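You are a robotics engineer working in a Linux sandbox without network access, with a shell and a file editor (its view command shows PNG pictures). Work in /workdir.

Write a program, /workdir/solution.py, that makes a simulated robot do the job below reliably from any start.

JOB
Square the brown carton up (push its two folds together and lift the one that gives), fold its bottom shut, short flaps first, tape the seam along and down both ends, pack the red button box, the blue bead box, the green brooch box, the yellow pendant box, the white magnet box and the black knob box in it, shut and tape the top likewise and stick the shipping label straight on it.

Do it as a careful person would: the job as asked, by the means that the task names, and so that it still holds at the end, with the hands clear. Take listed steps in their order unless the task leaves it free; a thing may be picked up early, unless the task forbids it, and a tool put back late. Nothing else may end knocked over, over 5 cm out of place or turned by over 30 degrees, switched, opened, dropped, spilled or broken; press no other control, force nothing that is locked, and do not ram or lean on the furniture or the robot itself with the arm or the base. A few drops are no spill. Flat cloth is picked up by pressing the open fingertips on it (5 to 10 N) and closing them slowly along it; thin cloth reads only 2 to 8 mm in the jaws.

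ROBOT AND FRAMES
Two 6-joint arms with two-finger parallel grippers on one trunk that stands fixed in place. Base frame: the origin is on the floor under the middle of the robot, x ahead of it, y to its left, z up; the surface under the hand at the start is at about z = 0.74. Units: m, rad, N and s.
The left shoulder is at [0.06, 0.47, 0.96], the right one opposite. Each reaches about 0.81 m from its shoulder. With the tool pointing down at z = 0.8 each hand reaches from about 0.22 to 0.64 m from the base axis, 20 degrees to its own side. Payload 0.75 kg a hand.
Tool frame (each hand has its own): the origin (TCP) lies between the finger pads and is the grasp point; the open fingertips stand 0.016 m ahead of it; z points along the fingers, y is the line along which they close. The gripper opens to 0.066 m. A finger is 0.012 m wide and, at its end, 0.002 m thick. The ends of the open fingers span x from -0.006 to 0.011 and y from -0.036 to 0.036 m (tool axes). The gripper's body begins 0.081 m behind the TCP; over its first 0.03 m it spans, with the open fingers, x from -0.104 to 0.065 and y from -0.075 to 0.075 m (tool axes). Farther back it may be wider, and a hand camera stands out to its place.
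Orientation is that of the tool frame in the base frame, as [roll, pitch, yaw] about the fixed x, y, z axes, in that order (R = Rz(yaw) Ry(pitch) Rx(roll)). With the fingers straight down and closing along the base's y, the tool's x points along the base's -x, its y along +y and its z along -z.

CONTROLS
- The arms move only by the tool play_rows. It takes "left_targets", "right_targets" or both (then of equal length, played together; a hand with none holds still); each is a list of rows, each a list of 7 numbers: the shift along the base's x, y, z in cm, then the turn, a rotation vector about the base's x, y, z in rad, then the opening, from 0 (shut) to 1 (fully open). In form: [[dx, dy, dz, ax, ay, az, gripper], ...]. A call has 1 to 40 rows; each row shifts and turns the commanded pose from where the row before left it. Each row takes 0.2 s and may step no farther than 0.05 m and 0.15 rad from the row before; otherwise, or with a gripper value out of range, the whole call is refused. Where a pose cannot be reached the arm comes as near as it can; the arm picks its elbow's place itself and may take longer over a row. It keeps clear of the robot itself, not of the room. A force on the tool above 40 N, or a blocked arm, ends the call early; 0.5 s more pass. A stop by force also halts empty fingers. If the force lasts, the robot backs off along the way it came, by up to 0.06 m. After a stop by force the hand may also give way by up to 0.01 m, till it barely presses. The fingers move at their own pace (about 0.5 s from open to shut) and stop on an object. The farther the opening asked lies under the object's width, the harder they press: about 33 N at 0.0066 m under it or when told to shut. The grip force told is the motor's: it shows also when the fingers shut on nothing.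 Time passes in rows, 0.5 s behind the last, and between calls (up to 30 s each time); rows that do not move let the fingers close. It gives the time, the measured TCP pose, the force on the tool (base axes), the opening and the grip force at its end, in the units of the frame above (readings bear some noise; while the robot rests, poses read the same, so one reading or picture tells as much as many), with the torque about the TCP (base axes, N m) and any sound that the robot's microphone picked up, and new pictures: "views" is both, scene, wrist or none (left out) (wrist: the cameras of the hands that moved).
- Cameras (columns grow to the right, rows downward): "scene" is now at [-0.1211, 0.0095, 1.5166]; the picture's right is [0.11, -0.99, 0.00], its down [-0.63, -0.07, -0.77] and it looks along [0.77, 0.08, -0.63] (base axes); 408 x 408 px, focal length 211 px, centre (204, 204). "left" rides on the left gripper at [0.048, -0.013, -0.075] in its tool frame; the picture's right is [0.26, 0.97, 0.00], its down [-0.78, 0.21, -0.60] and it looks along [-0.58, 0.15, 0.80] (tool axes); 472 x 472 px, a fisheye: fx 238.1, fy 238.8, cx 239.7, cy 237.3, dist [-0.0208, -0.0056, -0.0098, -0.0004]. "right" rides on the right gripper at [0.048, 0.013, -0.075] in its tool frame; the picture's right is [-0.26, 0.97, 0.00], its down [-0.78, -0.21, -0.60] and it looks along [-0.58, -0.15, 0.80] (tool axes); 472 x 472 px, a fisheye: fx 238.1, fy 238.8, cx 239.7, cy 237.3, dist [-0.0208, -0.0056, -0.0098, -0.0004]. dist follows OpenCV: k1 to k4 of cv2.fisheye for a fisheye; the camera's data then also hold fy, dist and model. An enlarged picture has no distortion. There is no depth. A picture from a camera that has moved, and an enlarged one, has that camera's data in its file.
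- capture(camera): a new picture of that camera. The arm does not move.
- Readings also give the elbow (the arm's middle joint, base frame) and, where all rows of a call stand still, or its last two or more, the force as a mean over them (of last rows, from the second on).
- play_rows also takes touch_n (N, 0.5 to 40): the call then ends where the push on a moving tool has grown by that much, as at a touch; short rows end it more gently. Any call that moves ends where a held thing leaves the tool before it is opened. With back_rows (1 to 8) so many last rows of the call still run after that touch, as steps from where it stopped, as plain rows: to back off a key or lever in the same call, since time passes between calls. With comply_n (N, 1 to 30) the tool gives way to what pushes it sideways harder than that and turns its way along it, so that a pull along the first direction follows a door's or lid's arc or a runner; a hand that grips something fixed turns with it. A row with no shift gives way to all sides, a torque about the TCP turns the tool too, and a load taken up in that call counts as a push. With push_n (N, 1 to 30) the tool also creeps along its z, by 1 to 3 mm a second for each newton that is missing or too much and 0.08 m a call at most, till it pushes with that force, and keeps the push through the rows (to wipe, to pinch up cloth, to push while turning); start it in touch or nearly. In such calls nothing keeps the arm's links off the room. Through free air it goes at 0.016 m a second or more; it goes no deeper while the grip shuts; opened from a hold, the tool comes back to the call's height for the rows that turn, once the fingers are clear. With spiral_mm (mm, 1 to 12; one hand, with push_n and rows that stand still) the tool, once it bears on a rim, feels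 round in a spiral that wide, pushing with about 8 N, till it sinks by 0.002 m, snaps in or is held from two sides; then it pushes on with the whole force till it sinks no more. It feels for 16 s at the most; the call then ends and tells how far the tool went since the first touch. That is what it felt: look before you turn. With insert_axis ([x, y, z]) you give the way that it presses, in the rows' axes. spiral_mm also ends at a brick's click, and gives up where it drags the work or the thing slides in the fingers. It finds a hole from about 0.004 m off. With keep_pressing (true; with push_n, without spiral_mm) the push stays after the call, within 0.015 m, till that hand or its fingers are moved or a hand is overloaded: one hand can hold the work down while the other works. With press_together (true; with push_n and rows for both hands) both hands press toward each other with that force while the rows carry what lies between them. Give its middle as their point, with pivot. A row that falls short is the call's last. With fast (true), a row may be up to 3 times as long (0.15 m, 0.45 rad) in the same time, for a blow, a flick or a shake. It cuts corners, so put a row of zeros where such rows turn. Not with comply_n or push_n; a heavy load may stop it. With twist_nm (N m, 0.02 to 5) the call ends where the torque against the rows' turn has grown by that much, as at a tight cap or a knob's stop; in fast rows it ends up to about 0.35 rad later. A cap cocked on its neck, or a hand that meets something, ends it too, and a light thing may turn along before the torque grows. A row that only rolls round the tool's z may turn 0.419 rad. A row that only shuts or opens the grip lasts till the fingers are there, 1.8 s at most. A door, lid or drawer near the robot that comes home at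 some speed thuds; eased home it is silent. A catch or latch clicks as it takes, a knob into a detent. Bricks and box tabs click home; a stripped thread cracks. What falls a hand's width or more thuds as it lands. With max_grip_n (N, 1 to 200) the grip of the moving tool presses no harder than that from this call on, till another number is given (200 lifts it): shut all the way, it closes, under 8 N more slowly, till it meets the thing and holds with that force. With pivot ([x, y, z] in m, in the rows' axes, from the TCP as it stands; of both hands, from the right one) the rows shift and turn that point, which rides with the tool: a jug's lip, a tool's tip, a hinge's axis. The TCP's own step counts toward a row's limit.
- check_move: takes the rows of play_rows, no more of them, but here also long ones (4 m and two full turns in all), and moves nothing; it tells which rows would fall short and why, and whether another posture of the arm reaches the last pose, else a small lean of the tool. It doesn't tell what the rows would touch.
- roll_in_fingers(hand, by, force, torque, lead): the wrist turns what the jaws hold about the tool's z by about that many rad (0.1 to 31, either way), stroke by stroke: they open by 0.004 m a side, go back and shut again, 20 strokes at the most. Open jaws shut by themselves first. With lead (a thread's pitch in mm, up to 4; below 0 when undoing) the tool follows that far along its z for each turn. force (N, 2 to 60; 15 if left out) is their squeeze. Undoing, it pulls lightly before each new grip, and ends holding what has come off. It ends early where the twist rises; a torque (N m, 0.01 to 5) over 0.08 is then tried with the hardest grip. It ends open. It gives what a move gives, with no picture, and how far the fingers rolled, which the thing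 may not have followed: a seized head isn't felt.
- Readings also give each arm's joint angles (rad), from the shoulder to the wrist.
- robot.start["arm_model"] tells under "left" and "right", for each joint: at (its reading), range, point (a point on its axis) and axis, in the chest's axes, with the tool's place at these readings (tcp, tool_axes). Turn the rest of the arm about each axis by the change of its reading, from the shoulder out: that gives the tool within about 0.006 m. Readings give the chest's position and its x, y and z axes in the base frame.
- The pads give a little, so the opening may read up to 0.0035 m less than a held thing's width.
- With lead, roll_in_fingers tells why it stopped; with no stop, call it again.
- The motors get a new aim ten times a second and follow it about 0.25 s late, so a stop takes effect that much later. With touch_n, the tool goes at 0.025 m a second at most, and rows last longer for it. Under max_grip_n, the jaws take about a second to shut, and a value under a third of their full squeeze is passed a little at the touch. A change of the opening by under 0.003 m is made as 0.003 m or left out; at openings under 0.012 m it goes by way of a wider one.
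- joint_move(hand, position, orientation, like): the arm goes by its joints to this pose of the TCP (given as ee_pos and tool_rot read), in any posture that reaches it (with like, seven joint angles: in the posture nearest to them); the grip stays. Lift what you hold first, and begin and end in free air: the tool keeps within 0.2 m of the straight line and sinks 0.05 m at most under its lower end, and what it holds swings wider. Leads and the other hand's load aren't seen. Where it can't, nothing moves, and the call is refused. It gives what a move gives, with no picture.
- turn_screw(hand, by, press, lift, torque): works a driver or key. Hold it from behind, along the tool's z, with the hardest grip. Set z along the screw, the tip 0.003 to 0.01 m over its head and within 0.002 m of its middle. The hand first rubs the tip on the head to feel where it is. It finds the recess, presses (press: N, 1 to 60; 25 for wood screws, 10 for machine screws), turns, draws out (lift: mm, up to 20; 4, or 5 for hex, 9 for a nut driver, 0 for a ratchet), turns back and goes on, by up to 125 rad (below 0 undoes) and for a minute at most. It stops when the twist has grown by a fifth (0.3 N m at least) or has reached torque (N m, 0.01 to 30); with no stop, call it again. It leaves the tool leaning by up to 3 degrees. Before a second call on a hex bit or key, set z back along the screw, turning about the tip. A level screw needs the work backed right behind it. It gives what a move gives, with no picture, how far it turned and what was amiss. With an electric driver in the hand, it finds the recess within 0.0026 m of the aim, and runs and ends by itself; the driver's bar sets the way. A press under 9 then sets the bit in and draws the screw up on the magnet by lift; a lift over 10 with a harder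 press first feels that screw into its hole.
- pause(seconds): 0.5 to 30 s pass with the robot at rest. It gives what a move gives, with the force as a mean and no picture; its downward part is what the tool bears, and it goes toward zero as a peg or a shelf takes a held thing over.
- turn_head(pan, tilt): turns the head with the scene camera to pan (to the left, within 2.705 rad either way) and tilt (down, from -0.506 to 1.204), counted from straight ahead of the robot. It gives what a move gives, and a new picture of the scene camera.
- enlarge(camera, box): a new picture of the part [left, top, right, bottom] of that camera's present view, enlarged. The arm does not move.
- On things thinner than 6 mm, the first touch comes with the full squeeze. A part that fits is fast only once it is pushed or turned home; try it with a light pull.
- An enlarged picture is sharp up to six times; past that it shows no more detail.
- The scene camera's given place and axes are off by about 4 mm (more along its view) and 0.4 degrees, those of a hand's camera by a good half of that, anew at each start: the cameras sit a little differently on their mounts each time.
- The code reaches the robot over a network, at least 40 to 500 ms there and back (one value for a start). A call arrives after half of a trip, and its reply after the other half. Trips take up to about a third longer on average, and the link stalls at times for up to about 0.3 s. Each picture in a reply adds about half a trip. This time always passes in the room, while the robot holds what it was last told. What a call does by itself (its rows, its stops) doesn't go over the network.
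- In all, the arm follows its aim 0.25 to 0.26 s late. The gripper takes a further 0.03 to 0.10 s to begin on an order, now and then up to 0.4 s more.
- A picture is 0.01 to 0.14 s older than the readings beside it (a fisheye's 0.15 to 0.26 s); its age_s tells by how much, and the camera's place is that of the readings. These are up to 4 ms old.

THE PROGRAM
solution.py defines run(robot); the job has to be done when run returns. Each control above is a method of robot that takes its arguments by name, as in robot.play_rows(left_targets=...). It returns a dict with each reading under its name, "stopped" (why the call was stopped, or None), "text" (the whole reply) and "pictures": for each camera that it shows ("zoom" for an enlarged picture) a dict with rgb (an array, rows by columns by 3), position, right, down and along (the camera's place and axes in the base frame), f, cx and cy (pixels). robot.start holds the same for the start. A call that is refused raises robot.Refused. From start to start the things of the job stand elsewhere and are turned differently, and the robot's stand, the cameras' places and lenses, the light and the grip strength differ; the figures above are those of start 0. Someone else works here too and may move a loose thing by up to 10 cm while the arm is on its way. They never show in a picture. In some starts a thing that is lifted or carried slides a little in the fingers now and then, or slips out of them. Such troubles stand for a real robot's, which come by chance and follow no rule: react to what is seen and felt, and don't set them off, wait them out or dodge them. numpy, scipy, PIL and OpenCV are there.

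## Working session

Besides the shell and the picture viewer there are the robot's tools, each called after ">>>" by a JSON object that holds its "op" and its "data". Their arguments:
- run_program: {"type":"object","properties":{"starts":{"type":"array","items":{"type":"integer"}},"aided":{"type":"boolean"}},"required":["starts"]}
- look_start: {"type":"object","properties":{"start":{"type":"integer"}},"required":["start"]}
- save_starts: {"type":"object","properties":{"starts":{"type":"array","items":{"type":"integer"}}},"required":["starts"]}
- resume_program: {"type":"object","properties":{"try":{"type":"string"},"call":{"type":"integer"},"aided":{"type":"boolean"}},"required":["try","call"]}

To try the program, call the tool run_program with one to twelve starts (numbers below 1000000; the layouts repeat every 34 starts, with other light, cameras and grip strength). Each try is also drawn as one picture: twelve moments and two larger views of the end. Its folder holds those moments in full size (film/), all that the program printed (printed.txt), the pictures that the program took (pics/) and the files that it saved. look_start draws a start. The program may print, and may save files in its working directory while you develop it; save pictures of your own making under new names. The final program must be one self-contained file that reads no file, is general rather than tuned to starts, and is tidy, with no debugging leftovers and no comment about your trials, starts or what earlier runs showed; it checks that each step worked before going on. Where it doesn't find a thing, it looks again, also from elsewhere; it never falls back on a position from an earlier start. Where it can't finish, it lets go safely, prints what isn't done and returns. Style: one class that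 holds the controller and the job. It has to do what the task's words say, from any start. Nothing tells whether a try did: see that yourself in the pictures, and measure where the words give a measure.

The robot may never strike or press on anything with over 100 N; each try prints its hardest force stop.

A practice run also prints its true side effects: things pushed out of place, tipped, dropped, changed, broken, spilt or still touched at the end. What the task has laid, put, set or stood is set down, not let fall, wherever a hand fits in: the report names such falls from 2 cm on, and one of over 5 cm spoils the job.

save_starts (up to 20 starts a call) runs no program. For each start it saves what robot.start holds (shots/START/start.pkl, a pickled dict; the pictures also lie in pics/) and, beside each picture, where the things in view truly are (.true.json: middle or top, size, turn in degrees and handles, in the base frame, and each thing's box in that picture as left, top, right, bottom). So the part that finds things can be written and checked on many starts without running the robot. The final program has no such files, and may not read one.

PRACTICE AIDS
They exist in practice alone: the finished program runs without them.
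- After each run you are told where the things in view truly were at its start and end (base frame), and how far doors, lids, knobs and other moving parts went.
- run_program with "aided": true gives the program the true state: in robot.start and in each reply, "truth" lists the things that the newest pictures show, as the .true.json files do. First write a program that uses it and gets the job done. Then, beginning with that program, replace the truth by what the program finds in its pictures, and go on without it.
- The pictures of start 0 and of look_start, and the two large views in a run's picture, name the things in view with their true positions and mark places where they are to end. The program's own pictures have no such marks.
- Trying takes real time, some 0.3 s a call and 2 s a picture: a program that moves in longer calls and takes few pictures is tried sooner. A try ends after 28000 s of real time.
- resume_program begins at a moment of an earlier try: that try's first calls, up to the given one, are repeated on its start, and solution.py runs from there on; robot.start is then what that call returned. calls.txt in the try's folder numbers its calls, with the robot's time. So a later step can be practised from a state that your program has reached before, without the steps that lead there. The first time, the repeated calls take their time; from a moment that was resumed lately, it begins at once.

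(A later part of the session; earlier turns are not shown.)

```bash
cd /workdir && sed -n 1,420p solution.py
```

```text
"""Squares up a flat carton, tapes its bottom, packs six boxes, tapes its top and labels it.

Lengths are in metres, joint angles in radians and all other angles in degrees.
A waypoint is (position, axes, opening), where None keeps what the hand has.
A block is (centre, axes, half sizes); things and arms are modelled as lists of blocks.
The carton's length lies along u, at the heading phi; v is level and points to the right of u.
"""
from contextlib import suppress
from itertools import islice, product, takewhile
from types import SimpleNamespace

import cv2
import numpy as np
from scipy.ndimage import map_coordinates
from scipy.optimize import minimize
from scipy.spatial.transform import Rotation

LEFT, RIGHT = 'left', 'right'
SIDE = {LEFT: 1, RIGHT: -1}
UP = np.array([0.0, 0.0, 1.0])

TABLE, BOARD, FEEDER = 0.74, 0.752, 0.827
# Things are sought up to so far behind their expected place; the leaflet at the back has drawings that look like them.
FARTHEST = 0.15
LENGTH, WIDTH, HEIGHT, FLAP, CARD = 0.21, 0.15, 0.096, 0.075, 0.004
LYING, INVERTED, UPRIGHT = 'lying', 'inverted', 'upright'
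RIM = {INVERTED: 0.912, UPRIGHT: 0.839}
FLAT, TAPING_HEADING, LABELLING_HEADING = 2, 151, 140
NEAR_FLAP, LEFT_FLAP, FAR_FLAP, RIGHT_FLAP = range(4)
GUN, LABEL = 'tape gun', 'shipping label'
# The boxes in their order, with the colours of their lids as shares of the white of their stickers.
BOXES = {'red button box': (0.75, 0.28, 0.24), 'blue bead box': (0.29, 0.45, 0.72),
         'green brooch box': (0.34, 0.57, 0.38), 'yellow pendant box': (0.92, 0.77, 0.22),
         'white magnet box': (0.97, 0.98, 1.0), 'black knob box': (0.23, 0.23, 0.23)}
BOX_HALF = np.array([0.026, 0.026, 0.017])
# The places in the carton as (column, row), in the order in which they are filled.
SLOTS, COLUMN, ROW = [(column, row) for row in (1, -1) for column in (1, -1, 0)], 0.056, 0.036
LABEL_HALF, LABEL_ASIDE = np.array([0.057, 0.038, 0.0003]), -0.026
# Places on the tape gun: x runs toward its nose and z up, as it lies on its board.
GUN_GRIP = np.array([-0.038, -0.017, -0.009])
GUN_ROLL = np.array([0.038, 0.0105, 0.0])
GUN_ROLLER = np.array([0.141, -0.051, 0.0])
GUN_HALF_HEIGHT = 0.029
# How far the fingers lean toward the gun's nose, for the arm to reach all of the seam.
GUN_LEAN = {INVERTED: 26, UPRIGHT: 32}


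# ---------------------------------------------------------------- geometry

def vec(*parts):
    return np.array(parts, float)


def norm(a):
    return np.linalg.norm(a, axis=-1)


def unit(a):
    return a / (norm(a)[..., None] + 1e-12)


def sin(angle):
    return np.sin(np.radians(angle))


def cos(angle):
    return np.cos(np.radians(angle))


def wrap(angle, period=360):
    return (angle + period / 2) % period - period / 2


def rot_x(angle):
    c, s = cos(angle), sin(angle)
    return np.array([[1, 0, 0], [0, c, -s], [0, s, c]])


def rot_y(angle):
    c, s = cos(angle), sin(angle)
    return np.array([[c, 0, s], [0, 1, 0], [-s, 0, c]])


def rot_z(angle):
    c, s = cos(angle), sin(angle)
    return np.array([[c, -s, 0], [s, c, 0], [0, 0, 1]])


def turn_of(matrix):
    return Rotation.from_matrix(matrix).as_rotvec()


def turned(rotation_vector):
    return Rotation.from_rotvec(rotation_vector).as_matrix()


def heading_of(direction):
    return np.degrees(np.arctan2(direction[1], direction[0]))


def level_axes(phi):
    return vec(cos(phi), sin(phi), 0), vec(sin(phi), -cos(phi), 0)


def aim(heading, lean, roll=0):
    """Axes of a tool whose fingers lean from straight down toward a heading."""
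    return rot_z(heading) @ rot_y(180 - lean) @ rot_z(roll)


def tip(point, axes, opening):
    """Waypoint that puts the middle of the fingertips at a point."""
    return point - 0.016 * axes[:, 2], axes, opening


def tip_corner(point, axes):
    """Waypoint that puts the leading corners of the open fingertips at a point."""
    return point - axes @ vec(-0.006, 0, 0.016), axes, 0.8


def listed(left, right):
    """The hands that have a waypoint or a list of them, each with a list."""
    return {hand: route if isinstance(route, list) else [route]
            for hand, route in ((LEFT, left), (RIGHT, right)) if route is not None}


def block(low, high):
    low, high = vec(*low), vec(*high)
    return (low + high) / 2, np.eye(3), np.abs(high - low) / 2


def placed(blocks, origin, axes):
    return [(origin + axes @ centre, axes @ own, half) for centre, own, half in blocks]


def stacked(blocks):
    return [np.array(part) for part in zip(*blocks)]


def skin(blocks, spacing=0.025):
    """Points spread over blocks."""
    points = []
    for centre, axes, half in blocks:
        steps = [np.linspace(-h, h, int(2 * h / spacing) + 2) for h in half]
        points.append(centre + np.stack(np.meshgrid(*steps), -1).reshape(-1, 3) @ axes.T)
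    return np.vstack(points)


def distances(points, blocks):
    centres, axes, halves = stacked(blocks)
    local = (points[None] - centres[:, None]) @ axes
    return norm(np.maximum(np.abs(local) - halves[:, None], 0)).min(0)


def clearance(points, blocks):
    return distances(points, blocks).min()


def gap_between(blocks, others):
    """The least gap between a block and one of the others; a pair's gap is its widest along a face or edge normal."""
    first, second = (stacked(side) for side in zip(*product(blocks, others)))
    edges = np.concatenate([first[1], second[1]], 2).transpose(0, 2, 1)
    normals = np.concatenate([edges, unit(np.cross(edges[:, :3, None], edges[:, None, 3:]).reshape(-1, 9, 3))], 1)
    reach = np.abs(normals @ edges.transpose(0, 2, 1)) @ np.c_[first[2], second[2]][..., None]
    return (np.abs(normals @ (first[0] - second[0])[..., None]) - reach).max(1).min()


# ---------------------------------------------------------------- the things

# The table and the robot's base.
ROOM = [block((0.25, -0.9, 0.6), (1.0, 0.9, TABLE)), block((-0.2, -0.7, 0.6), (0.18, 0.7, 0.83))]


def changed(thing, **changes):
    return SimpleNamespace(**{**vars(thing), **changes})


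def loose(name, centre, phi=0):
    """A box, the gun or the label; `rest` tells how it is tipped, as it may be after a fall."""
    return SimpleNamespace(name=name, centre=centre, phi=phi, rest=np.eye(3), home=None, lost_at=None)


def axes_of(thing):
    return rot_z(thing.phi) @ thing.rest


def placed_thing(thing, origin, phi):
    return changed(thing, centre=origin + rot_z(phi) @ thing.centre, phi=thing.phi + phi)


def same_place(thing, before):
    return norm(thing.centre - before.centre) < 0.012 and abs(wrap(thing.phi - before.phi, 90)) < 6


def carton_blocks(carton):
    """The four walls, the four flaps of the end that is worked on, and those of the other end."""
    u, v = level_axes(carton.phi)
    if carton.stance == LYING:
        across, end, height = UP, -v, TABLE + CARD + WIDTH / 2 * sin(carton.theta)
    else:
        across, end, height = v, UP, RIM[carton.stance] - HEIGHT / 2
    middle = carton.centre + height * UP
    slant = sin(carton.theta) * across - cos(carton.theta) * u
    facing = cos(carton.theta) * across + sin(carton.theta) * u
    sides = [(-WIDTH / 2 * slant, u, -across), (LENGTH / 2 * u, slant, facing),
             (WIDTH / 2 * slant, u, across), (-LENGTH / 2 * u, slant, -facing)]
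    blocks = [(middle + place + CARD / 2 * out, np.c_[along, end, out],
               vec(WIDTH if i % 2 else LENGTH, HEIGHT, CARD) / 2)
              for i, (place, along, out) in enumerate(sides)]
    for way, angles in ((end, carton.flaps), (-end, [90 * (carton.stance == UPRIGHT)] * 4)):
        for i, ((place, along, out), angle) in enumerate(zip(sides, angles)):
            hinge = middle + place + CARD / 2 * out + (HEIGHT / 2 - i % 2 * CARD) * way
            reach, face = cos(angle) * way - sin(angle) * out, cos(angle) * out + sin(angle) * way
            blocks.append((hinge + FLAP / 2 * reach, np.c_[along, reach, face],
                           vec(WIDTH - 0.01 if i % 2 else LENGTH - 0.006, FLAP, CARD) / 2))
    return blocks


def gun_blocks(origin, axes):
    """The handle, the roll and the nose."""
    return placed([block((-0.1535, -0.028, -0.016), (-0.024, -0.006, 0.016)),
                   *[(GUN_ROLL, rot_z(a), vec(0.051, 0.021, GUN_HALF_HEIGHT)) for a in (0, 45, 90, 135)],
                   block((0.09, -0.063, -0.029), (0.153, -0.02, 0.029))], origin, axes)


def blocks_of(thing):
    """The room that a box, the gun or the label on its feeder takes up."""
    if thing.name == GUN:
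        return gun_blocks(thing.centre, axes_of(thing))
    feeder = block((-0.033, -0.06, BOARD - FEEDER), (0.087, 0.06, -0.001))
    return placed([feeder if thing.name == LABEL else block(-BOX_HALF, BOX_HALF)], thing.centre, axes_of(thing))


def resting(thing, height):
    """The thing raised or lowered till it rests on a level surface."""
    return changed(thing, centre=thing.centre + (height - skin(blocks_of(thing))[:, 2].min()) * UP)


# ---------------------------------------------------------------- the arms

JOINT_LOW = vec(-3.054, -1.815, 0.035, -3.054, -1.8326, -3.054)
JOINT_HIGH = vec(3.054, 1.2217, 3.1067, 3.054, 2.199, 3.054)
UPPER_ARM, FOREARM, HAND, FULL_OPENING = vec(0.0596, 0, 0.3), 0.3, 0.2, 0.066
HAND_BLOCKS = [block((-0.028, -0.078, -0.1), (0.028, 0.078, -0.075)),
               block((0.028, -0.025, -0.095), (0.065, 0.025, -0.07)),
               block((-0.118, -0.026, -0.14), (-0.065, 0.026, -0.093)),
               block((-0.065, -0.015, -0.14), (0, 0.015, -0.11)),
               block((-0.03, -0.03, -0.2), (0.03, 0.03, -0.1))]


def linkage(arm, q):
    """The tool's position and axes, the elbow, the wrist and the forearm's axes."""
    a = np.degrees(q) * vec(-arm.side, 1, 1, -arm.side, 1, -arm.side)
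    upper = rot_z(a[0]) @ rot_y(a[1])
    elbow = arm.shoulder + upper @ UPPER_ARM
    fore = upper @ rot_y(a[2]) @ rot_z(a[3])
    wrist = elbow + FOREARM * fore[:, 2]
    tool = fore @ rot_y(a[4]) @ rot_z(a[5])
    return wrist + HAND * tool[:, 2], tool, elbow, wrist, fore


def forward(arm, q):
    return linkage(arm, q)[:2]


def inverse(arm, position, axes, near=None):
    """Joint angles of a pose, those closest to `near` if it is given; None if out of reach."""
    wrist = position - HAND * axes[:, 2] - arm.shoulder
    upper, crook = norm(UPPER_ARM), np.arctan2(UPPER_ARM[0], UPPER_ARM[2])
    stretch = (wrist @ wrist - upper ** 2 - FOREARM ** 2) / (2 * upper * FOREARM)
    if abs(stretch) > 1:
        return None
    bend, pan = np.arccos(stretch), np.arctan2(wrist[1], wrist[0])
    pitch = np.arctan2(norm(wrist[:2]), wrist[2]) - np.arctan2(FOREARM * np.sin(bend), upper + FOREARM * stretch)
    m = (rot_z(np.degrees(pan)) @ rot_y(np.degrees(pitch + bend))).T @ axes
    q = vec(-arm.side * pan, pitch - crook, bend + crook, -arm.side * np.arctan2(m[1, 2], m[0, 2]),
            np.arccos(np.clip(m[2, 2], -1, 1)), -arm.side * np.arctan2(m[2, 1], -m[2, 0]))
    if near is not None:
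        twins = [near + wrap(t - near, 2 * np.pi)
                 for t in (q, q * vec(1, 1, 1, 1, -1, 1) + np.pi * vec(0, 0, 0, 1, 0, 1))]
        q = min(twins, key=lambda t: np.abs(t - near).sum())
    return q


def in_range(q):
    return q is not None and bool(np.all(q > JOINT_LOW) and np.all(q < JOINT_HIGH))


def command_for(arm, q, drift):
    """The pose to order so that the soft joints, last moved the way of `drift`, come to rest at q."""
    _, tool, elbow, wrist, fore = linkage(arm, q)
    level = rot_z(np.degrees(-arm.side * q[0]))[:, 1]
    axles = np.array([0 * UP, level, level, -arm.side * fore[:, 2], fore[:, 1], -arm.side * tool[:, 2]])

    def moment(lever):
        return axles @ vec(-lever[1], lever[0], 0)

    upper = moment(elbow - arm.shoulder) * vec(0, 1, 0, 0, 0, 0)
    lower = moment(wrist - elbow) * vec(0, 1, 1, 0, 0, 0)
    own = 25.4 * upper + 17.8 * lower + moment(tool @ vec(-0.15, 0, 1.1))
    gun = arm.laden * (upper + lower + moment(tool @ vec(0.04, -0.018, 0.235)))
    friction = vec(3.7, 8.4, 6.2, 2.7, 4.6, 4.2) + vec(0, 1.3, 0.6, 2.7, 0.5, 0) * np.abs(own + 4 * gun)
    sag = vec(0, 2.4, 1.1, 6.6, 2.5, 68) * own + vec(0, 17.3, 8.7, 110, 38, 540) * gun
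    return forward(arm, q + (drift * friction - sag) / 1000 - arm.offset)


def hand_blocks(opening):
    """The gripper in its own frame; each finger is three blocks that taper toward the tip."""
    gap = FULL_OPENING / 2 * opening
    fingers = [block((-wide, s * gap, back), (wide, s * (gap + thick), front))
               for s in (1, -1)
               for wide, thick, back, front in ((0.008, 0.006, -0.006, 0.016), (0.017, 0.014, -0.03, -0.006),
                                                (0.027, 0.024, -0.075, -0.03))]
    return HAND_BLOCKS + fingers


def arm_blocks(arm, q, opening, load=()):
    position, tool, elbow, wrist, fore = linkage(arm, q)
    forearm = ((elbow + wrist) / 2, fore, vec(0.025, 0.04, FOREARM / 2 + 0.025))
    return placed(hand_blocks(opening) + list(load), position, tool) + [forearm]


# ---------------------------------------------------------------- cameras

def as_view(picture):
    """A picture with its camera: the axes' columns are the picture's right, down and along."""
    return SimpleNamespace(
        rgb=np.ascontiguousarray(picture['rgb']), position=np.array(picture['position']),
        axes=np.c_[picture['right'], picture['down'], picture['along']],
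        focal=vec(picture['f'], picture.get('fy', picture['f'])),
        centre=vec(picture['cx'], picture['cy']) - 0.5,
        fisheye=picture['dist'] if picture.get('model') == 'fisheye' else None)


def project(view, points):
    """Pixel places of points, and whether the picture covers them."""
    local = (points - view.position) @ view.axes
    if view.fisheye is None:
        flat = local[..., :2] / np.maximum(local[..., 2:], 1e-6)
    else:
        radius = norm(local[..., :2])[..., None] + 1e-12
        angle = np.arctan2(radius, local[..., 2:])
        flat = local[..., :2] / radius * angle * np.polyval([*view.fisheye[::-1], 1], angle ** 2)
    pixels = view.centre + view.focal * flat
    inside = (pixels > 1).all(-1) & (pixels < np.array(view.rgb.shape[1::-1]) - 2).all(-1)
    return pixels, inside & (local[..., 2] > 0.55 * norm(local))


# ---------------------------------------------------------------- calibration
# The errors sought are the scene camera's shift and turn and, for each arm, six joint offsets,
# the shift of its shoulder and the shift and turn of its camera. They are found by making the
# hand cameras agree with the scene camera on where the marks on the table and its things lie.

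ERROR_SPREAD = np.r_[[0.005] * 3, [0.007] * 3, np.tile(np.r_[
    [0.015, 0.01, 0.01, 0.04, 0.02, 0.02], [0.004, 0.004, 0.0015], [0.002] * 3, [0.004] * 3], 2)]
ARM_ERRORS = {LEFT: slice(6, 21), RIGHT: slice(21, 36)}
# Hand poses that spread the joints widely: x, the left y, the right y, z, heading, lean and roll.
SURVEY_POSES = [(0.29, 0.21, -0.11, 0.93, -120, -20, -90), (0.46, 0.18, -0.18, 0.93, -20, -20, -80),
                (0.49, 0.33, -0.12, 0.93, -90, 50, 140), (0.37, 0.36, -0.26, 0.97, -50, 60, 140),
                (0.30, 0.20, -0.12, 0.94, -80, 40, -100), (0.44, 0.25, -0.15, 0.95, -150, 50, -100),
                (0.49, 0.24, -0.14, 0.95, 50, 60, -140), (0.46, 0.21, -0.09, 0.94, 10, 60, -130)]
MAP_STEP, MAP_CORNER, MAP_SHAPE, PATCH = 0.00125, vec(0.68, 0.6), (352, 960), 14


def true_scene_view(view, errors):
    return changed(view, position=view.position + errors[:3], axes=turned(errors[3:6]) @ view.axes)


def true_hand_view(view, errors):
    """The view's `arm` and `q` are the arm as drawn and its joint angles as read."""
    own = errors[ARM_ERRORS[view.hand]]
    (read, read_axes), (position, axes) = forward(view.arm, view.q), forward(view.arm, view.q + own[:6])
    return changed(view, position=position + own[6:9] + axes @ ((view.position - read) @ read_axes + own[9:12]),
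                   axes=axes @ turned(own[12:15]) @ read_axes.T @ view.axes)


def map_points(cells, level):
    return np.concatenate([MAP_CORNER - MAP_STEP * cells, np.full((*cells.shape[:-1], 1), level)], -1)


def top_down(view, level):
    """The fine texture of a view laid on a level map, and where the view covers that map steeply."""
    points = map_points(4 * np.indices(np.array(MAP_SHAPE) // 4).transpose(1, 2, 0) + 1.5, level)
    pixels, inside = project(view, points)
    inside &= norm(points - view.position) < 2.2 * (view.position[2] - level)
    pixels, inside = (cv2.resize(part.astype(np.float32), MAP_SHAPE[::-1]) for part in (pixels, inside))
    image = cv2.remap(view.rgb, pixels, None, cv2.INTER_LINEAR).astype(np.float32)
    return cv2.GaussianBlur(image, (0, 0), 1.3) - cv2.blur(cv2.blur(image, (19, 19)), (19, 19)), inside == 1


def patch_shift(window, patch):
    """How far a patch lies from the middle of a window, or None if it isn't clearly there."""
    score = cv2.matchTemplate(window, patch, cv2.TM_CCOEFF_NORMED)
    a, b = np.unravel_index(score.argmax(), score.shape)
    if score[a, b] < 0.72 or min(a, b) == 0 or max(a, b) == len(score) - 1:
        return None
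    before, after = vec(score[a - 1, b], score[a, b - 1]), vec(score[a + 1, b], score[a, b + 1])
    sharpness = 2 * score[a, b] - before - after
    if sharpness.min() < 0.01:
        return None
    return vec(a, b) - len(score) // 2 + (after - before) / (2 * sharpness)


def match_marks(tiles, hand_views, errors, reach):
    """Marks as rays of the scene camera with their levels, and their sightings by the hands."""
    rays, levels, sightings = [], [], []
    for level, count in ((0.746, 700), (BOARD + 2 * BOX_HALF[2], 200), (FEEDER, 200)):
        mosaic, covered = np.zeros((*MAP_SHAPE, 3), np.float32), np.zeros(MAP_SHAPE, np.uint8)
        for tile in tiles:
            image, inside = top_down(true_scene_view(tile, errors), level)
            inside = cv2.erode(inside.astype(np.uint8), np.ones((9, 9))) > 0
            mosaic[inside], covered[inside] = image[inside], 1
        covered = cv2.erode(np.pad(covered[1:-1, 1:-1], 1), np.ones((2 * PATCH + 3,) * 2))
        marks = cv2.goodFeaturesToTrack(mosaic.mean(2), count, 0.0005, 12, mask=covered, blockSize=11)
        marks = marks[:, 0, ::-1].astype(int)
        for j, view in enumerate(true_hand_view(view, errors) for view in hand_views):
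            image, inside = top_down(view, level)
            image = np.pad(image, ((reach, reach), (reach, reach), (0, 0)))
            for i, (r, c) in enumerate(marks - PATCH):
                if inside[r + PATCH, c + PATCH]:
                    size, span = 2 * PATCH + 1, 2 * (PATCH + reach) + 1
```

```bash
cd /workdir && cat src/f_job.py | sed -n 1,480p
```

```text
    # ------------------------------------------------------------ squaring the carton up

    def slide_flat(self, goal):
        """Drag the flat carton under the fingertips till it lies square to the robot at a goal."""
        def fingers(t, height):
            phi = self.carton.phi + t * (90 - self.carton.phi)
            middle = self.carton.centre + t * (goal - self.carton.centre) + (TABLE + height) * UP
            return [tip_corner(middle + 0.105 * s * level_axes(phi)[0], aim(phi + 90 + 90 * s, 15)) for s in (1, -1)]

        top = WIDTH * sin(self.carton.theta)
        self.approach_carton(lambda: fingers(0, top + 0.075))
        self.arrive(*fingers(0, top + 0.035))
        self.push_both([fingers(t, 0.007) for t in np.linspace(0, 1.08, 5)], step=0.008)
        self.move(*fingers(1, top + 0.075))
        self.find_carton(centre=goal, phi=90, slack=0.04, theta_slack=30 * (top > 0.025))

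    def on_folds(self, theta, squeeze, start, goal, lift=0.0, slid=0.0):
        """Waypoints that hold the two folds with the carton opened to an angle.

        The left hand stands on the table till the carton rocks on its lower edge, which keeps
        the push level; from then on the carton slides from a start to a goal."""
        t = np.clip((theta - 68) / 50, slid, 1)
        phi = start.phi + t * (90 - start.phi)
        u = level_axes(phi)[0]
        edge = ((1 - t) * (start.centre + WIDTH / 2 * cos(start.theta) * u) + t * goal - LENGTH / 2 * u
                + (TABLE + CARD + lift) * UP)
        rock = max(0, theta - 60) / 2
        left = edge + LENGTH * (cos(rock) * u + sin(rock) * UP) - 0.002 * UP
        right = edge + WIDTH * (sin(theta - rock) * UP - cos(theta - rock) * u)
        inward, left_share = unit(right - left), min(squeeze / 2, 0.008 + rock / 5000)
        return (tip_corner(left + left_share * inward, aim(phi + 180, min(45, 15 + 1.5 * rock))),
                tip_corner(right - (squeeze - left_share) * inward, aim(phi, 15 + min(theta, 90) / 3)))

    def crack_open(self, goal, aim_off):
        """Push the folds together and lift the right one; if the carton gives, open it all the way."""
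        def fingers(squeeze, lift=0.0):
            left, right = self.on_folds(self.carton.theta, squeeze, self.carton, goal, lift)
            return (left[0] + 0.004 * (squeeze < 0) * UP, *left[1:]), (right[0] + aim_off * UP, *right[1:])

        self.approach_carton(lambda: fingers(-0.024, 0.07))
        start = self.carton
        self.arrive(*fingers(-0.024, 0.016))
        for squeeze in (-0.021, -0.014, -0.008, -0.003):
            self.move(*fingers(squeeze), step=0.006, touching=(LEFT,))
        with suppress(RuntimeError):
            self.push(*fingers(0.014), step=0.004)
            self.push_both([self.on_folds(start.theta + more, squeeze, start, goal)
                            for more, squeeze in ((8, 0.026), (18, 0.03), (28, 0.026))], step=0.008)
        left, right = (position + axes @ vec(-0.006, 0, 0.016) for position, axes in map(self.pose, SIDE))
        theta = np.degrees(np.arcsin(np.clip((right[2] - TABLE - CARD) / WIDTH, 0, 1)))
        centre = left - (LENGTH + WIDTH * cos(theta)) / 2 * level_axes(start.phi)[0]
        self.find_carton(centre=centre * vec(1, 1, 0), theta=theta, theta_slack=90)
        # A carton that is only lifted at one side can look ajar too, but then it fits poorly.
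        if self.carton.theta > start.theta + 18 and self.carton.quality > 0.78 * start.quality:
            self.overbend(start, goal)
        else:
            self.move_both([self.on_folds(theta, -0.03, start, goal, lift) for lift in (0.005, 0.07)], step=0.012)

    def overbend(self, start, goal):
        """Bend the creases well past square, so that the carton springs back to just short of square."""
        with suppress(RuntimeError):
            self.push_both([self.on_folds(theta, 0.022, start, goal)
                            for theta in np.linspace(self.carton.theta + 10, 133, 10)])
        self.reading = self.robot.pause(seconds=6)
        self.push_both([self.on_folds(theta, 0.012, start, goal, slid=1) for theta in (120, 105, 90)])
        self.move_both([self.on_folds(90, squeeze, start, goal, lift, 1)
                        for squeeze, lift in ((-0.08, 0.015), (-0.1, 0.08))])
        self.carton = changed(self.carton, centre=goal, phi=90, theta=80)

    def plan_spots(self):
        """Choose where to work: between the two boards, within easy reach and not too near the table's edge.

        Returns a place for the flat carton, short of the tape roll."""
        left = min(box.centre[1] for box in self.boxes) - 0.055
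        right = (self.gun.centre + rot_z(self.gun.phi) @ vec(-0.075, 0.067, 0))[1]
        edge = self.gun.centre[0] - 0.23
        self.spot = vec(np.interp(edge, (0.255, 0.27, 0.31, 0.345), (0.385, 0.4, 0.4, 0.413)),
                        np.clip(-0.005, right + 0.133, left - 0.143), 0)
        self.packing_spot = vec(np.interp(edge, (0.3, 0.345), (0.365, 0.384)), min(0.05, left - 0.125), 0)
        return vec(max(0.345, edge + 0.145), (left + right) / 2, 0)

    def square_up(self):
        flat_place = self.plan_spots()
        goal = vec(0.455, np.clip(0.02, flat_place[1] - 0.04, flat_place[1] + 0.02), 0)
        aims, slides = [0.0, -0.001, 0.001, 0.0, -0.002, 0.002, 0.0, -0.003, 0.003, 0.0], 0
        for _ in range(14):
            # Pictures tell the height of a flat carton's upper fold less well than it is known.
            start = self.carton = changed(self.carton, theta=FLAT) if self.carton.theta < FLAT + 4 else self.carton
            if start.theta > 62:
                return
            astray = max(norm((start.centre - flat_place) * (0.6, 1, 0)) / 0.009, abs(start.phi - 90) / 4)
            if start.theta < 30 and astray > (1 if start.theta < 10 else 3) + slides // 2:
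                self.slide_flat(flat_place)
                slides += 1
            elif aims:
                self.crack_open(goal, aims.pop(0))
                self.step_aside(LEFT, RIGHT)
                self.find_carton(slack=0.04, theta_slack=90)
        raise RuntimeError('the carton does not open')

    def stand_up(self):
        """Stand the carton bottom up by its upper flap, which the right hand keeps hold of."""
        def flap_grip(back=0.0, lift=0.0):
            centre, axes, _ = carton_blocks(self.carton)[4 + FAR_FLAP]
            tool = rot_z(self.carton.phi - 90) @ rot_y(-90) @ aim(90, 30)
            return centre + axes @ vec(-0.04, 0.008, 0) - back * tool[:, 2] + lift * UP, tool, 0.6

        if self.carton.stance != LYING:
            return
        self.square_up()
        self.approach_carton(lambda: (None, flap_grip(0.07, 0.03)))
        self.arrive(right=flap_grip(0.055))
        self.arrive(right=flap_grip())
        self.pinch_card(RIGHT)
        carton, (grip, tool, _) = self.carton, flap_grip()
        lever = grip - carton.centre - (TABLE + CARD + WIDTH / 2 * sin(carton.theta)) * UP

        def raised(t, lift):
            swing = rot_y(90 * t) @ rot_z(t * (90 - carton.phi))
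            height = TABLE + WIDTH / 2 * cos(90 * t) + (FLAP + HEIGHT / 2) * sin(90 * t) + lift
            return carton.centre + t * (self.spot - carton.centre) + height * UP + swing @ lever, swing @ tool, 0

        self.carton = changed(carton, stance=INVERTED, centre=self.spot, phi=90)
        self.move(right=[raised(t, 0.025 * min(1, 3 * t)) for t in np.arange(1, 7) / 6], step=0.015)
        self.push(right=raised(1, 0.002), step=0.008)
        # A new grip lets the carton settle, in case it has slid in the fingers.
        self.grip(RIGHT, 0.3)
        self.pinch_card(RIGHT)
        self.push(right=(self.pose(RIGHT)[0] - 0.002 * UP, None, None))
        self.find_carton(slack=0.03, theta_slack=12)

    # ------------------------------------------------------------ shutting an end

    def holds_card(self, hand):
        return 0.001 < self.width(hand) < 0.012

    def pinch_card(self, hand):
        self.grip(hand, 0)
        if not self.holds_card(hand):
            raise RuntimeError(f'the {hand} hand missed the flap')

    def on_flap(self, flap, angle, radius, off, aside=0.0):
        """The point at a radius from a flap's hinge and `off` its outer face, were it folded in by an angle."""
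        u, v = level_axes(self.carton.phi)
        out, along = ((-v, u), (u, v), (v, u), (-u, v))[flap]
        hinge = (self.carton.centre + ((LENGTH if flap % 2 else WIDTH) - CARD) / 2 * out
                 + (RIM[self.carton.stance] - flap % 2 * CARD) * UP)
        return (hinge + aside * along + radius * (cos(angle) * UP - sin(angle) * out)
                + (CARD + off) * (cos(angle) * out + sin(angle) * UP))

    def crease_left_flap(self):
        """With the far flap held, bend the left flap far in; that also pushes the carton square.

        The push is high up and close to the held wall, so that the flap gives before the walls do."""
        v = level_axes(self.carton.phi)[1]
        skew = max(0, WIDTH * cos(self.carton.theta))
        far_wall = carton_blocks(self.carton)[FAR_FLAP][0] * vec(1, 1, 0)
        self.carton = squared = changed(self.carton, centre=far_wall - (WIDTH + CARD) / 2 * v, theta=90)
        aside = (self.pose(RIGHT)[0] - squared.centre) @ v - np.clip(0.6 * skew, 0.016, 0.035)

        def fingers(angle, radius, off=0.0):
            return tip(self.on_flap(LEFT_FLAP, angle, radius, off, aside), aim(self.carton.phi + 205, 45), 0)

        self.travel(left=fingers(0, 0.12, 0.04))
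        self.arrive(left=fingers(0, 0.062, 0.03))
        self.push(left=[fingers(angle, np.interp(angle, (65, 108), (0.062, 0.044))) for angle in range(0, 109, 12)],
                  step=0.008, hold=5)
        self.move(left=[fingers(angle, 0.045, 0.01) for angle in (75, 45)] + [fingers(10, 0.12, 0.03)])
        near, _, far, right = squared.flaps
        self.find_carton(flaps=[near, 55, far, right], theta_slack=20, flap_slack=30)
        if self.carton.flaps[LEFT_FLAP] < 47 or norm(self.carton.centre - squared.centre) > 0.02:
            raise RuntimeError('the left flap does not fold')

    def short_flaps_held(self):
        """Judged by three angles together, as the far flap then points at the camera and shades the others."""
        _, left, far, right = self.carton.flaps
        return far > 36 and left + far + right > 170

    def fold_flaps(self):
        """With the far flap held, fold the short flaps down and lay the far flap over them.

        The left hand grips the near flap so deep that its inner finger holds the left flap down,
        and leans it over both short flaps while the right hand goes from the right to the far flap.
        The right hand then holds the carton down, as it may cling to the left hand's finger."""
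        if not self.holds_card(RIGHT):
            self.straighten_flaps()
        self.crease_left_flap()
        phi, rest = self.carton.phi, min(15, self.carton.flaps[NEAR_FLAP])
        u, v = level_axes(phi)
        hinge = self.on_flap(NEAR_FLAP, 0, 0, -CARD)
        grip, tool, _ = tip(hinge + 0.068 * u + 0.002 * (UP - v), aim(phi + 180, 47), 0)
        edge = grip + FLAP * (cos(rest) * UP + sin(rest) * v)
        self.arrive(left=(edge + 0.035 * UP + 0.03 * u, tool, 0.6))
        self.push(left=[(edge - 0.018 * UP + 0.02 * u, None, 0.6), (grip + 0.05 * UP + 0.015 * u, None, 0.5)])
        if self.short_by(LEFT) > 0.012:
            raise RuntimeError('the left hand does not get over the near flap')
        self.push(left=[(grip + 0.025 * UP, None, 0.45), (grip, None, 0.45)])
        self.pinch_card(LEFT)
        self.withdraw(RIGHT, 0.6)

        def near(angle):
            swing = turned(np.radians(angle) * u)
            return hinge + swing @ (grip - hinge), swing @ tool, 0

        def right(angle, radius, off=0.0, aside=-0.025):
            return tip(self.on_flap(RIGHT_FLAP, angle, radius, off + 0.003, aside), aim(phi, 45), 0.4)

        def far(angle, radius, off=0.0):
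            flare = FLAP * sin(max(0, -angle))
            return tip(self.on_flap(FAR_FLAP, max(0, angle), radius, off + flare + 0.004, -0.048), aim(phi, 45), 0)

        self.travel(right=right(0, 0.12, 0.04))
        self.arrive(right=right(0, 0.055, 0.025))
        self.push(right=[right(angle, 0.055 - min(angle, 75) / 4400) for angle in range(0, 106, 15)]
                  + [right(105, 0.038, 0, 0.015)])
        self.push(left=[near(angle) for angle in np.linspace(10, 44, 5)])
        self.move(right=[right(60, 0.05, 0.02, 0.015), right(20, 0.09, 0.04, 0.015)], step=0.015)
        behind = far(min(rest, 0), 0.055, 0.022)
        self.arrive(right=[(behind[0] + lift * UP - back * u, *behind[1:])
                           for lift, back in ((0.065, 0.09), (0.045, 0.03), (0, 0))])
        self.push(right=[far(angle, 0.055 - max(angle, 0) / 9000) for angle in np.linspace(min(rest, 0), 100, 10)])
        felt_down = self.short_by(RIGHT) < 0.021
        self.push(left=[near(angle) for angle in (38, 30, 20)])
        self.grip(LEFT, 0.4)
        self.move(left=(near(20)[0] + turned(np.radians(20) * u) @ (0.1 * UP + 0.04 * u), None, None))
        self.move(right=[far(angle, 0.05, 0.005) for angle in (75, 45, 25)] + [far(15, 0.1, 0.03)])
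        self.carton = changed(self.carton, flaps=[20, 85, 47, 85])
        self.step_aside(LEFT, RIGHT)
        self.find_carton(flap_slack=50)
        if not (self.short_flaps_held() or felt_down and self.carton.flaps[LEFT_FLAP] > 65):
            raise RuntimeError('the far flap does not stay over the short flaps')

    def carton_at(self, spot, phi, leeway):
        return norm(self.carton.centre - spot) < 0.015 * leeway and abs(self.carton.phi - phi) < 5 * leeway

    def shift_carton(self, spot, phi, leeway=1):
        """Slide the standing carton to a spot and turn it, as far at a time as the hands reach.

        They hold two opposite corners, or the short flaps while the top is open."""
        def fingers(t, off, lift=0.0):
            heading = self.carton.phi + t * (phi - self.carton.phi)
            u, v = level_axes(heading)
            middle = (self.carton.centre + t * (spot - self.carton.centre)
                      + (RIM[self.carton.stance] - 0.032 + lift) * UP)
            if top_open:
                return [(middle + s * LENGTH / 2 * u - 0.02 * v + (0.08 + lift) * UP,
                         aim(heading - 90, 20 + 80 * stretch), 0.7 * (off > 0)) for s in (1, -1)]
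            corner = (LENGTH / 2 + lift) * u + WIDTH / 2 * diagonal * v + (off - 0.033) * unit(u + diagonal * v)
            return [tip(middle + s * corner,
                        turned(stretch * vec(-s, -1, 0)) @ aim(heading + 90 + 90 * s - 45 * diagonal, 25), 1)
                    for s in (1, -1)]

        def within_reach(t):
            return all(self.ease_at(hand, *place[:2]) > least
                       for off, lift, least in ((0, 0, 0.2), (0.035, 0, 0), (0.04, 0.04, 0.2))
                       for hand, place in zip(SIDE, fingers(t, off, lift)))

        top_open = self.carton.stance == UPRIGHT and max(self.carton.flaps) < 15
        for _ in range(5):
            if self.carton_at(spot, phi, leeway):
                return
            ways = []
            for stretch, diagonal in product((0, 0.25), (1, -1)):
                ways.append((list(takewhile(within_reach, np.linspace(0, 1, 9))), stretch, diagonal))
            way, stretch, diagonal = max(ways, key=lambda entry: len(entry[0]))
            if len(way) < 2:
                break
            self.approach_carton(lambda: fingers(0, 0.04, 0.04))
            self.arrive(*fingers(0, 0.03))
            self.push_both([fingers(t, -0.004) for t in 3 * top_open * [0] + way])
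            self.move_both([fingers(way[-1], 0.035), fingers(way[-1], 0.04, 0.04)])
            self.carton = changed(self.carton, centre=self.carton.centre + way[-1] * (spot - self.carton.centre),
                                  phi=self.carton.phi + way[-1] * (phi - self.carton.phi))
            self.step_aside(LEFT, RIGHT)
            self.find_carton()
        raise RuntimeError('the carton does not go to its place')

    def shut_end(self):
        """Fold the short flaps in, turn the carton for taping and crease both long flaps down.

        The far one goes first, so that the hand on it keeps the carton from sliding."""
        def fingers(angle, radius, off=0.0):
            phi = self.carton.phi
            return (tip(self.on_flap(FAR_FLAP, angle, radius, off, 0.005), aim(phi + 135, 47), 0),
                    tip(self.on_flap(NEAR_FLAP, angle, radius, off, -0.005), aim(phi - 55, 45), 0))

        if not self.short_flaps_held():
            self.fold_flaps()
        self.shift_carton(self.spot, TAPING_HEADING)
        self.approach_carton(lambda: fingers(10, 0.11, 0.04))
        self.arrive(*fingers(10, 0.055, 0.02))
        far, near = zip(*[fingers(angle, 0.055 - angle / 6400) for angle in range(15, 91, 15)],
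                        fingers(90, 0.041, -0.008))
        self.push(left=list(far))
        self.push(right=list(near), hold=10)
        self.move_both([fingers(75, 0.045), fingers(55, 0.05), fingers(35, 0.06, 0.02), fingers(20, 0.09, 0.05)],
                       step=0.015)
        self.carton = changed(self.carton, flaps=[47, 87, 47, 87])
        self.step_aside(LEFT, RIGHT)
        self.find_carton(flap_slack=35)
        if min(self.carton.flaps[NEAR_FLAP], self.carton.flaps[FAR_FLAP]) < 36:
            raise RuntimeError('the long flaps do not fold')

    # ------------------------------------------------------------ taping

    def holding_gun(self, origin, axes):
        """Waypoint that puts the held gun at a place."""
        tool = axes @ self.held_gun.axes.T
        return origin - tool @ self.held_gun.origin, tool, 0

    def gun_as_gripped(self):
        """The jaws turn a gun that lies in line with the forearm, where the wrist would be at its end stop."""
        grip = self.gun.centre + axes_of(self.gun) @ GUN_GRIP
        turn = np.clip(wrap(heading_of(grip - self.arms[RIGHT].shoulder) - 15 - self.gun.phi), -20, 0)
        return placed_thing(changed(self.gun, centre=self.gun.centre - grip), grip, turn)

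    def fetch_gun(self):
        def handle(back):
            gun = self.gun_as_gripped()
            grip = gun.centre + axes_of(gun) @ GUN_GRIP
            tool = max((axes_of(gun) @ aim(0, lean, 180) for lean in (GUN_LEAN[self.carton.stance], 20)),
                       key=lambda axes: min(0.4, self.ease_at(RIGHT, grip, axes)))
            return grip - back * tool[:, 2], tool, 0.7

        if self.held_gun:
            self.return_gun()
        if self.gun_home:
            self.recover_gun()
        self.shift_carton(self.spot, TAPING_HEADING, 1.5)
        self.approach(self.gun, RIGHT, lambda: handle(0.07))
        self.gun = self.gun_as_gripped()
        self.grip_gun(*handle(0))
        self.gun_home = self.gun_home or changed(self.gun)
        self.travel(right=[(handle(0)[0] + 0.09 * UP, handle(0)[1], 0), *self.gun_swing()])

    def grip_gun(self, position, tool, opening):
        self.arrive(right=(position - 0.05 * tool[:, 2], tool, opening))
        self.arrive(right=(position, tool, opening), step=0.012)
        self.grip(RIGHT, 0)
        if not 0.018 < self.width(RIGHT) < 0.034:
            raise RuntimeError('the hand missed the handle of the tape gun')
        position, tool = self.pose(RIGHT)
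        self.note_held_gun(SimpleNamespace(origin=(self.gun.centre - position) @ tool, axes=tool.T @ axes_of(self.gun)))

    def plan_regrip(self):
        """A grip on the fallen gun's handle, and the same with the gun on its board, righted as far as can be."""
        def waypoint(gun, grip):
            return gun.centre + axes_of(gun) @ vec(-0.06, GUN_GRIP[1], 0), axes_of(gun) @ grip, 0.8

        def fits(gun, grip):
            return self.fitness(RIGHT, waypoint(gun, grip), obstacles + blocks_of(gun)[1:]) > 0.5

        obstacles, home = self.obstacles(but=self.gun), self.gun_home
        grips = [rot_x(side) @ aim(0, lean, flip)
                 for lean, side, flip in product((35, 15, 55, -5, -25), range(0, 360, 90), (180, 0))]
        grips = [grip for grip in grips if fits(self.gun, grip)]
        for roll, turn in product((0, 35, -35, 105, -105, 180), (0, 30, -30, 60, -60, 150, -150, 180)):
            goal = resting(changed(home, centre=home.centre + vec(-0.025, 0.01, 0), phi=home.phi + turn,
                                   rest=rot_x(roll)), BOARD)
            if gap_between(blocks_of(goal), obstacles) > 0.01:
                for grip in (grip for grip in grips if fits(goal, grip)):
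                    return waypoint(self.gun, grip), waypoint(goal, grip), goal
        return None

    def recover_gun(self):
        """Bring the fallen gun back to its board and roll it right side up there, a part of the way with each grip.

        Its nose sags in such a grip, so it is lifted high and laid down nose first."""
        for _ in range(6):
            if self.gun.lost_at is not None:
                self.find_fallen(self.gun, RIGHT)
            if (norm(self.gun.centre - self.gun_home.centre) < 0.07
                    and norm(turn_of(axes_of(self.gun) @ axes_of(self.gun_home).T)) < 0.6):
                return
            if not self.plan_regrip():
                self.shift_carton(self.packing_spot, 90)
            if not (plan := self.plan_regrip()):
                break
            (start, tool, opening), (end, end_tool, _), goal = plan
            self.travel(right=(start - 0.07 * tool[:, 2], tool, opening))
            self.gun.lost_at = self.gun.centre
            self.grip_gun(start, tool, opening)
            self.move(right=(start + 0.17 * UP + 0.04 * self.inward(RIGHT), None, None))
            self.travel(right=(end + 0.17 * UP + 0.06 * axes_of(goal)[:, 0], end_tool, 0))
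            self.push(right=[(end + lift * UP, None, None) for lift in (0.06, 0.004)])
            self.gun = changed(goal, lost_at=goal.centre)
            self.note_held_gun(None)
            self.withdraw(RIGHT, 1, 0.1)
            self.move(right=(self.arms[RIGHT].position + 0.08 * UP, None, None))
        raise RuntimeError('the tape gun has slipped out and cannot be taken up again')

    def settle_gun(self):
        """If the gun has sagged in the fingers, push it back with the left hand while it hangs nose down."""
        wanted = GUN_LEAN[self.carton.stance]
        grip = vec(0.4, -0.03, 1.19)

        def finger(off):
            return tip(grip + rot_z(55) @ vec(0.02 + off, -0.024, -0.108), aim(-100, 60), 0)

        for further in (0.0, 0.006, 0.012, None):
            self.find_held_gun()
            if np.degrees(np.arcsin(self.held_gun.axes[2, 0])) < wanted + 6:
                return
            if further is not None:
                self.travel(right=(grip, aim(55, 90 - wanted), 0))
                self.travel(left=finger(0.08))
                self.push(left=finger(-further), step=0.008, hold=1)
                self.move(left=finger(0.08))
                self.travel(right=self.gun_swing()[1])
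        raise RuntimeError('the tape gun sits askew in the hand')

    def gun_swing(self):
        """Waypoints on which the gun turns between lying level and hanging nose down."""
        y = min(self.gun_home.centre[1], self.spot[1] - 0.25)
        return (vec(0.46, y, 1.0), aim(45, 45, -80), 0), (vec(0.48, y + 0.05, 1.12), aim(55, 65), 0)

    def note_held_gun(self, held):
        arm, self.held_gun = self.arms[RIGHT], held
        arm.laden, arm.load = bool(held), gun_blocks(held.origin, held.axes) if held else []

    def return_gun(self):
        def home(lift):
            return self.holding_gun(self.gun_home.centre + lift * UP, axes_of(self.gun_home) @ rot_y(-3))

        self.travel(right=[*self.gun_swing()[::-1], home(0.09), home(0.02)])
        self.push(right=home(0.002))
        self.gun, self.gun_home = self.gun_home, None
        self.note_held_gun(None)
        self.withdraw(RIGHT, 0.7, 0.045)
        self.move(right=(self.arms[RIGHT].position + 0.06 * UP, None, None))

    def roller_at(self, along, height, tilt, aside=0.0, twist=0.0):
        """Waypoint that puts the gun's roller over the seam, with the nose down and tilted back.

        A twist tilts the hand farther than the gun, which presses the roller on."""
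        u, v = level_axes(self.carton.phi)
        nose = -cos(tilt) * UP - sin(tilt) * u
        axes = np.c_[nose, np.cross(-v, nose), -v]
        position, tool, _ = self.holding_gun(self.on_top(along, aside, height) - axes @ GUN_ROLLER, axes)
        return position, turned(-np.radians(twist) * v) @ tool, 0

    def roll(self, *places):
        self.push(right=[self.roller_at(*place) for place in places], step=0.006, turn=0.06)

    def press_on_wall(self, along, height, tilt, twist, give):
        """Twist the roller onto an end wall till the arm gives by so much; returns the twist that this takes."""
        arm, roller = self.arms[RIGHT], self.held_gun.origin + self.held_gun.axes @ GUN_ROLLER
        for _ in range(3):
            self.roll((along, height, tilt, 0, twist))
            position, tool = self.pose(RIGHT)
            lack = give - abs((arm.position - position + (arm.axes - tool) @ roller) @ level_axes(self.carton.phi)[0])
            if lack < 0.001:
                break
            twist += np.sign(along) * min(4, 700 * lack)
        return twist

    def on_top(self, along, aside, height):
        u, v = level_axes(self.carton.phi)
        return self.carton.centre + along * u + aside * v + (RIM[self.carton.stance] + 0.003 + height) * UP

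    def hold_top(self, along, aside, heading, lean, opening=1):
        tool = aim(self.carton.phi + heading, lean)
        self.travel(left=tip(self.on_top(along, aside, 0.08), tool, opening))
        self.arrive(left=tip(self.on_top(along, aside, 0.06), tool, opening))
        self.push(left=tip(self.on_top(along, aside, -0.011), tool, opening), step=0.008)

    def let_go_of_top(self):
        self.move(left=[(self.arms[LEFT].position + 0.05 * UP, None, None),
                        tip(self.on_top(0.02, 0.15, 0.09), aim(self.carton.phi + 120, 35), 1)])

    def lay_tape(self):
        """Roll one strip up the far end, along the seam and down the near end, and tear it off.

        The left hand holds the carton down, always out of the gun's way. Tape is heard to rip
        off the roll as it is laid, and to snap where it is cut."""
        self.fetch_gun()
        self.settle_gun()
        self.approach_carton(lambda: (None, self.roller_at(-0.15, 0.03, -8, -0.07)))
        if not self.carton_at(self.spot, TAPING_HEADING, 2):
            raise RuntimeError('the carton has left its place')
```

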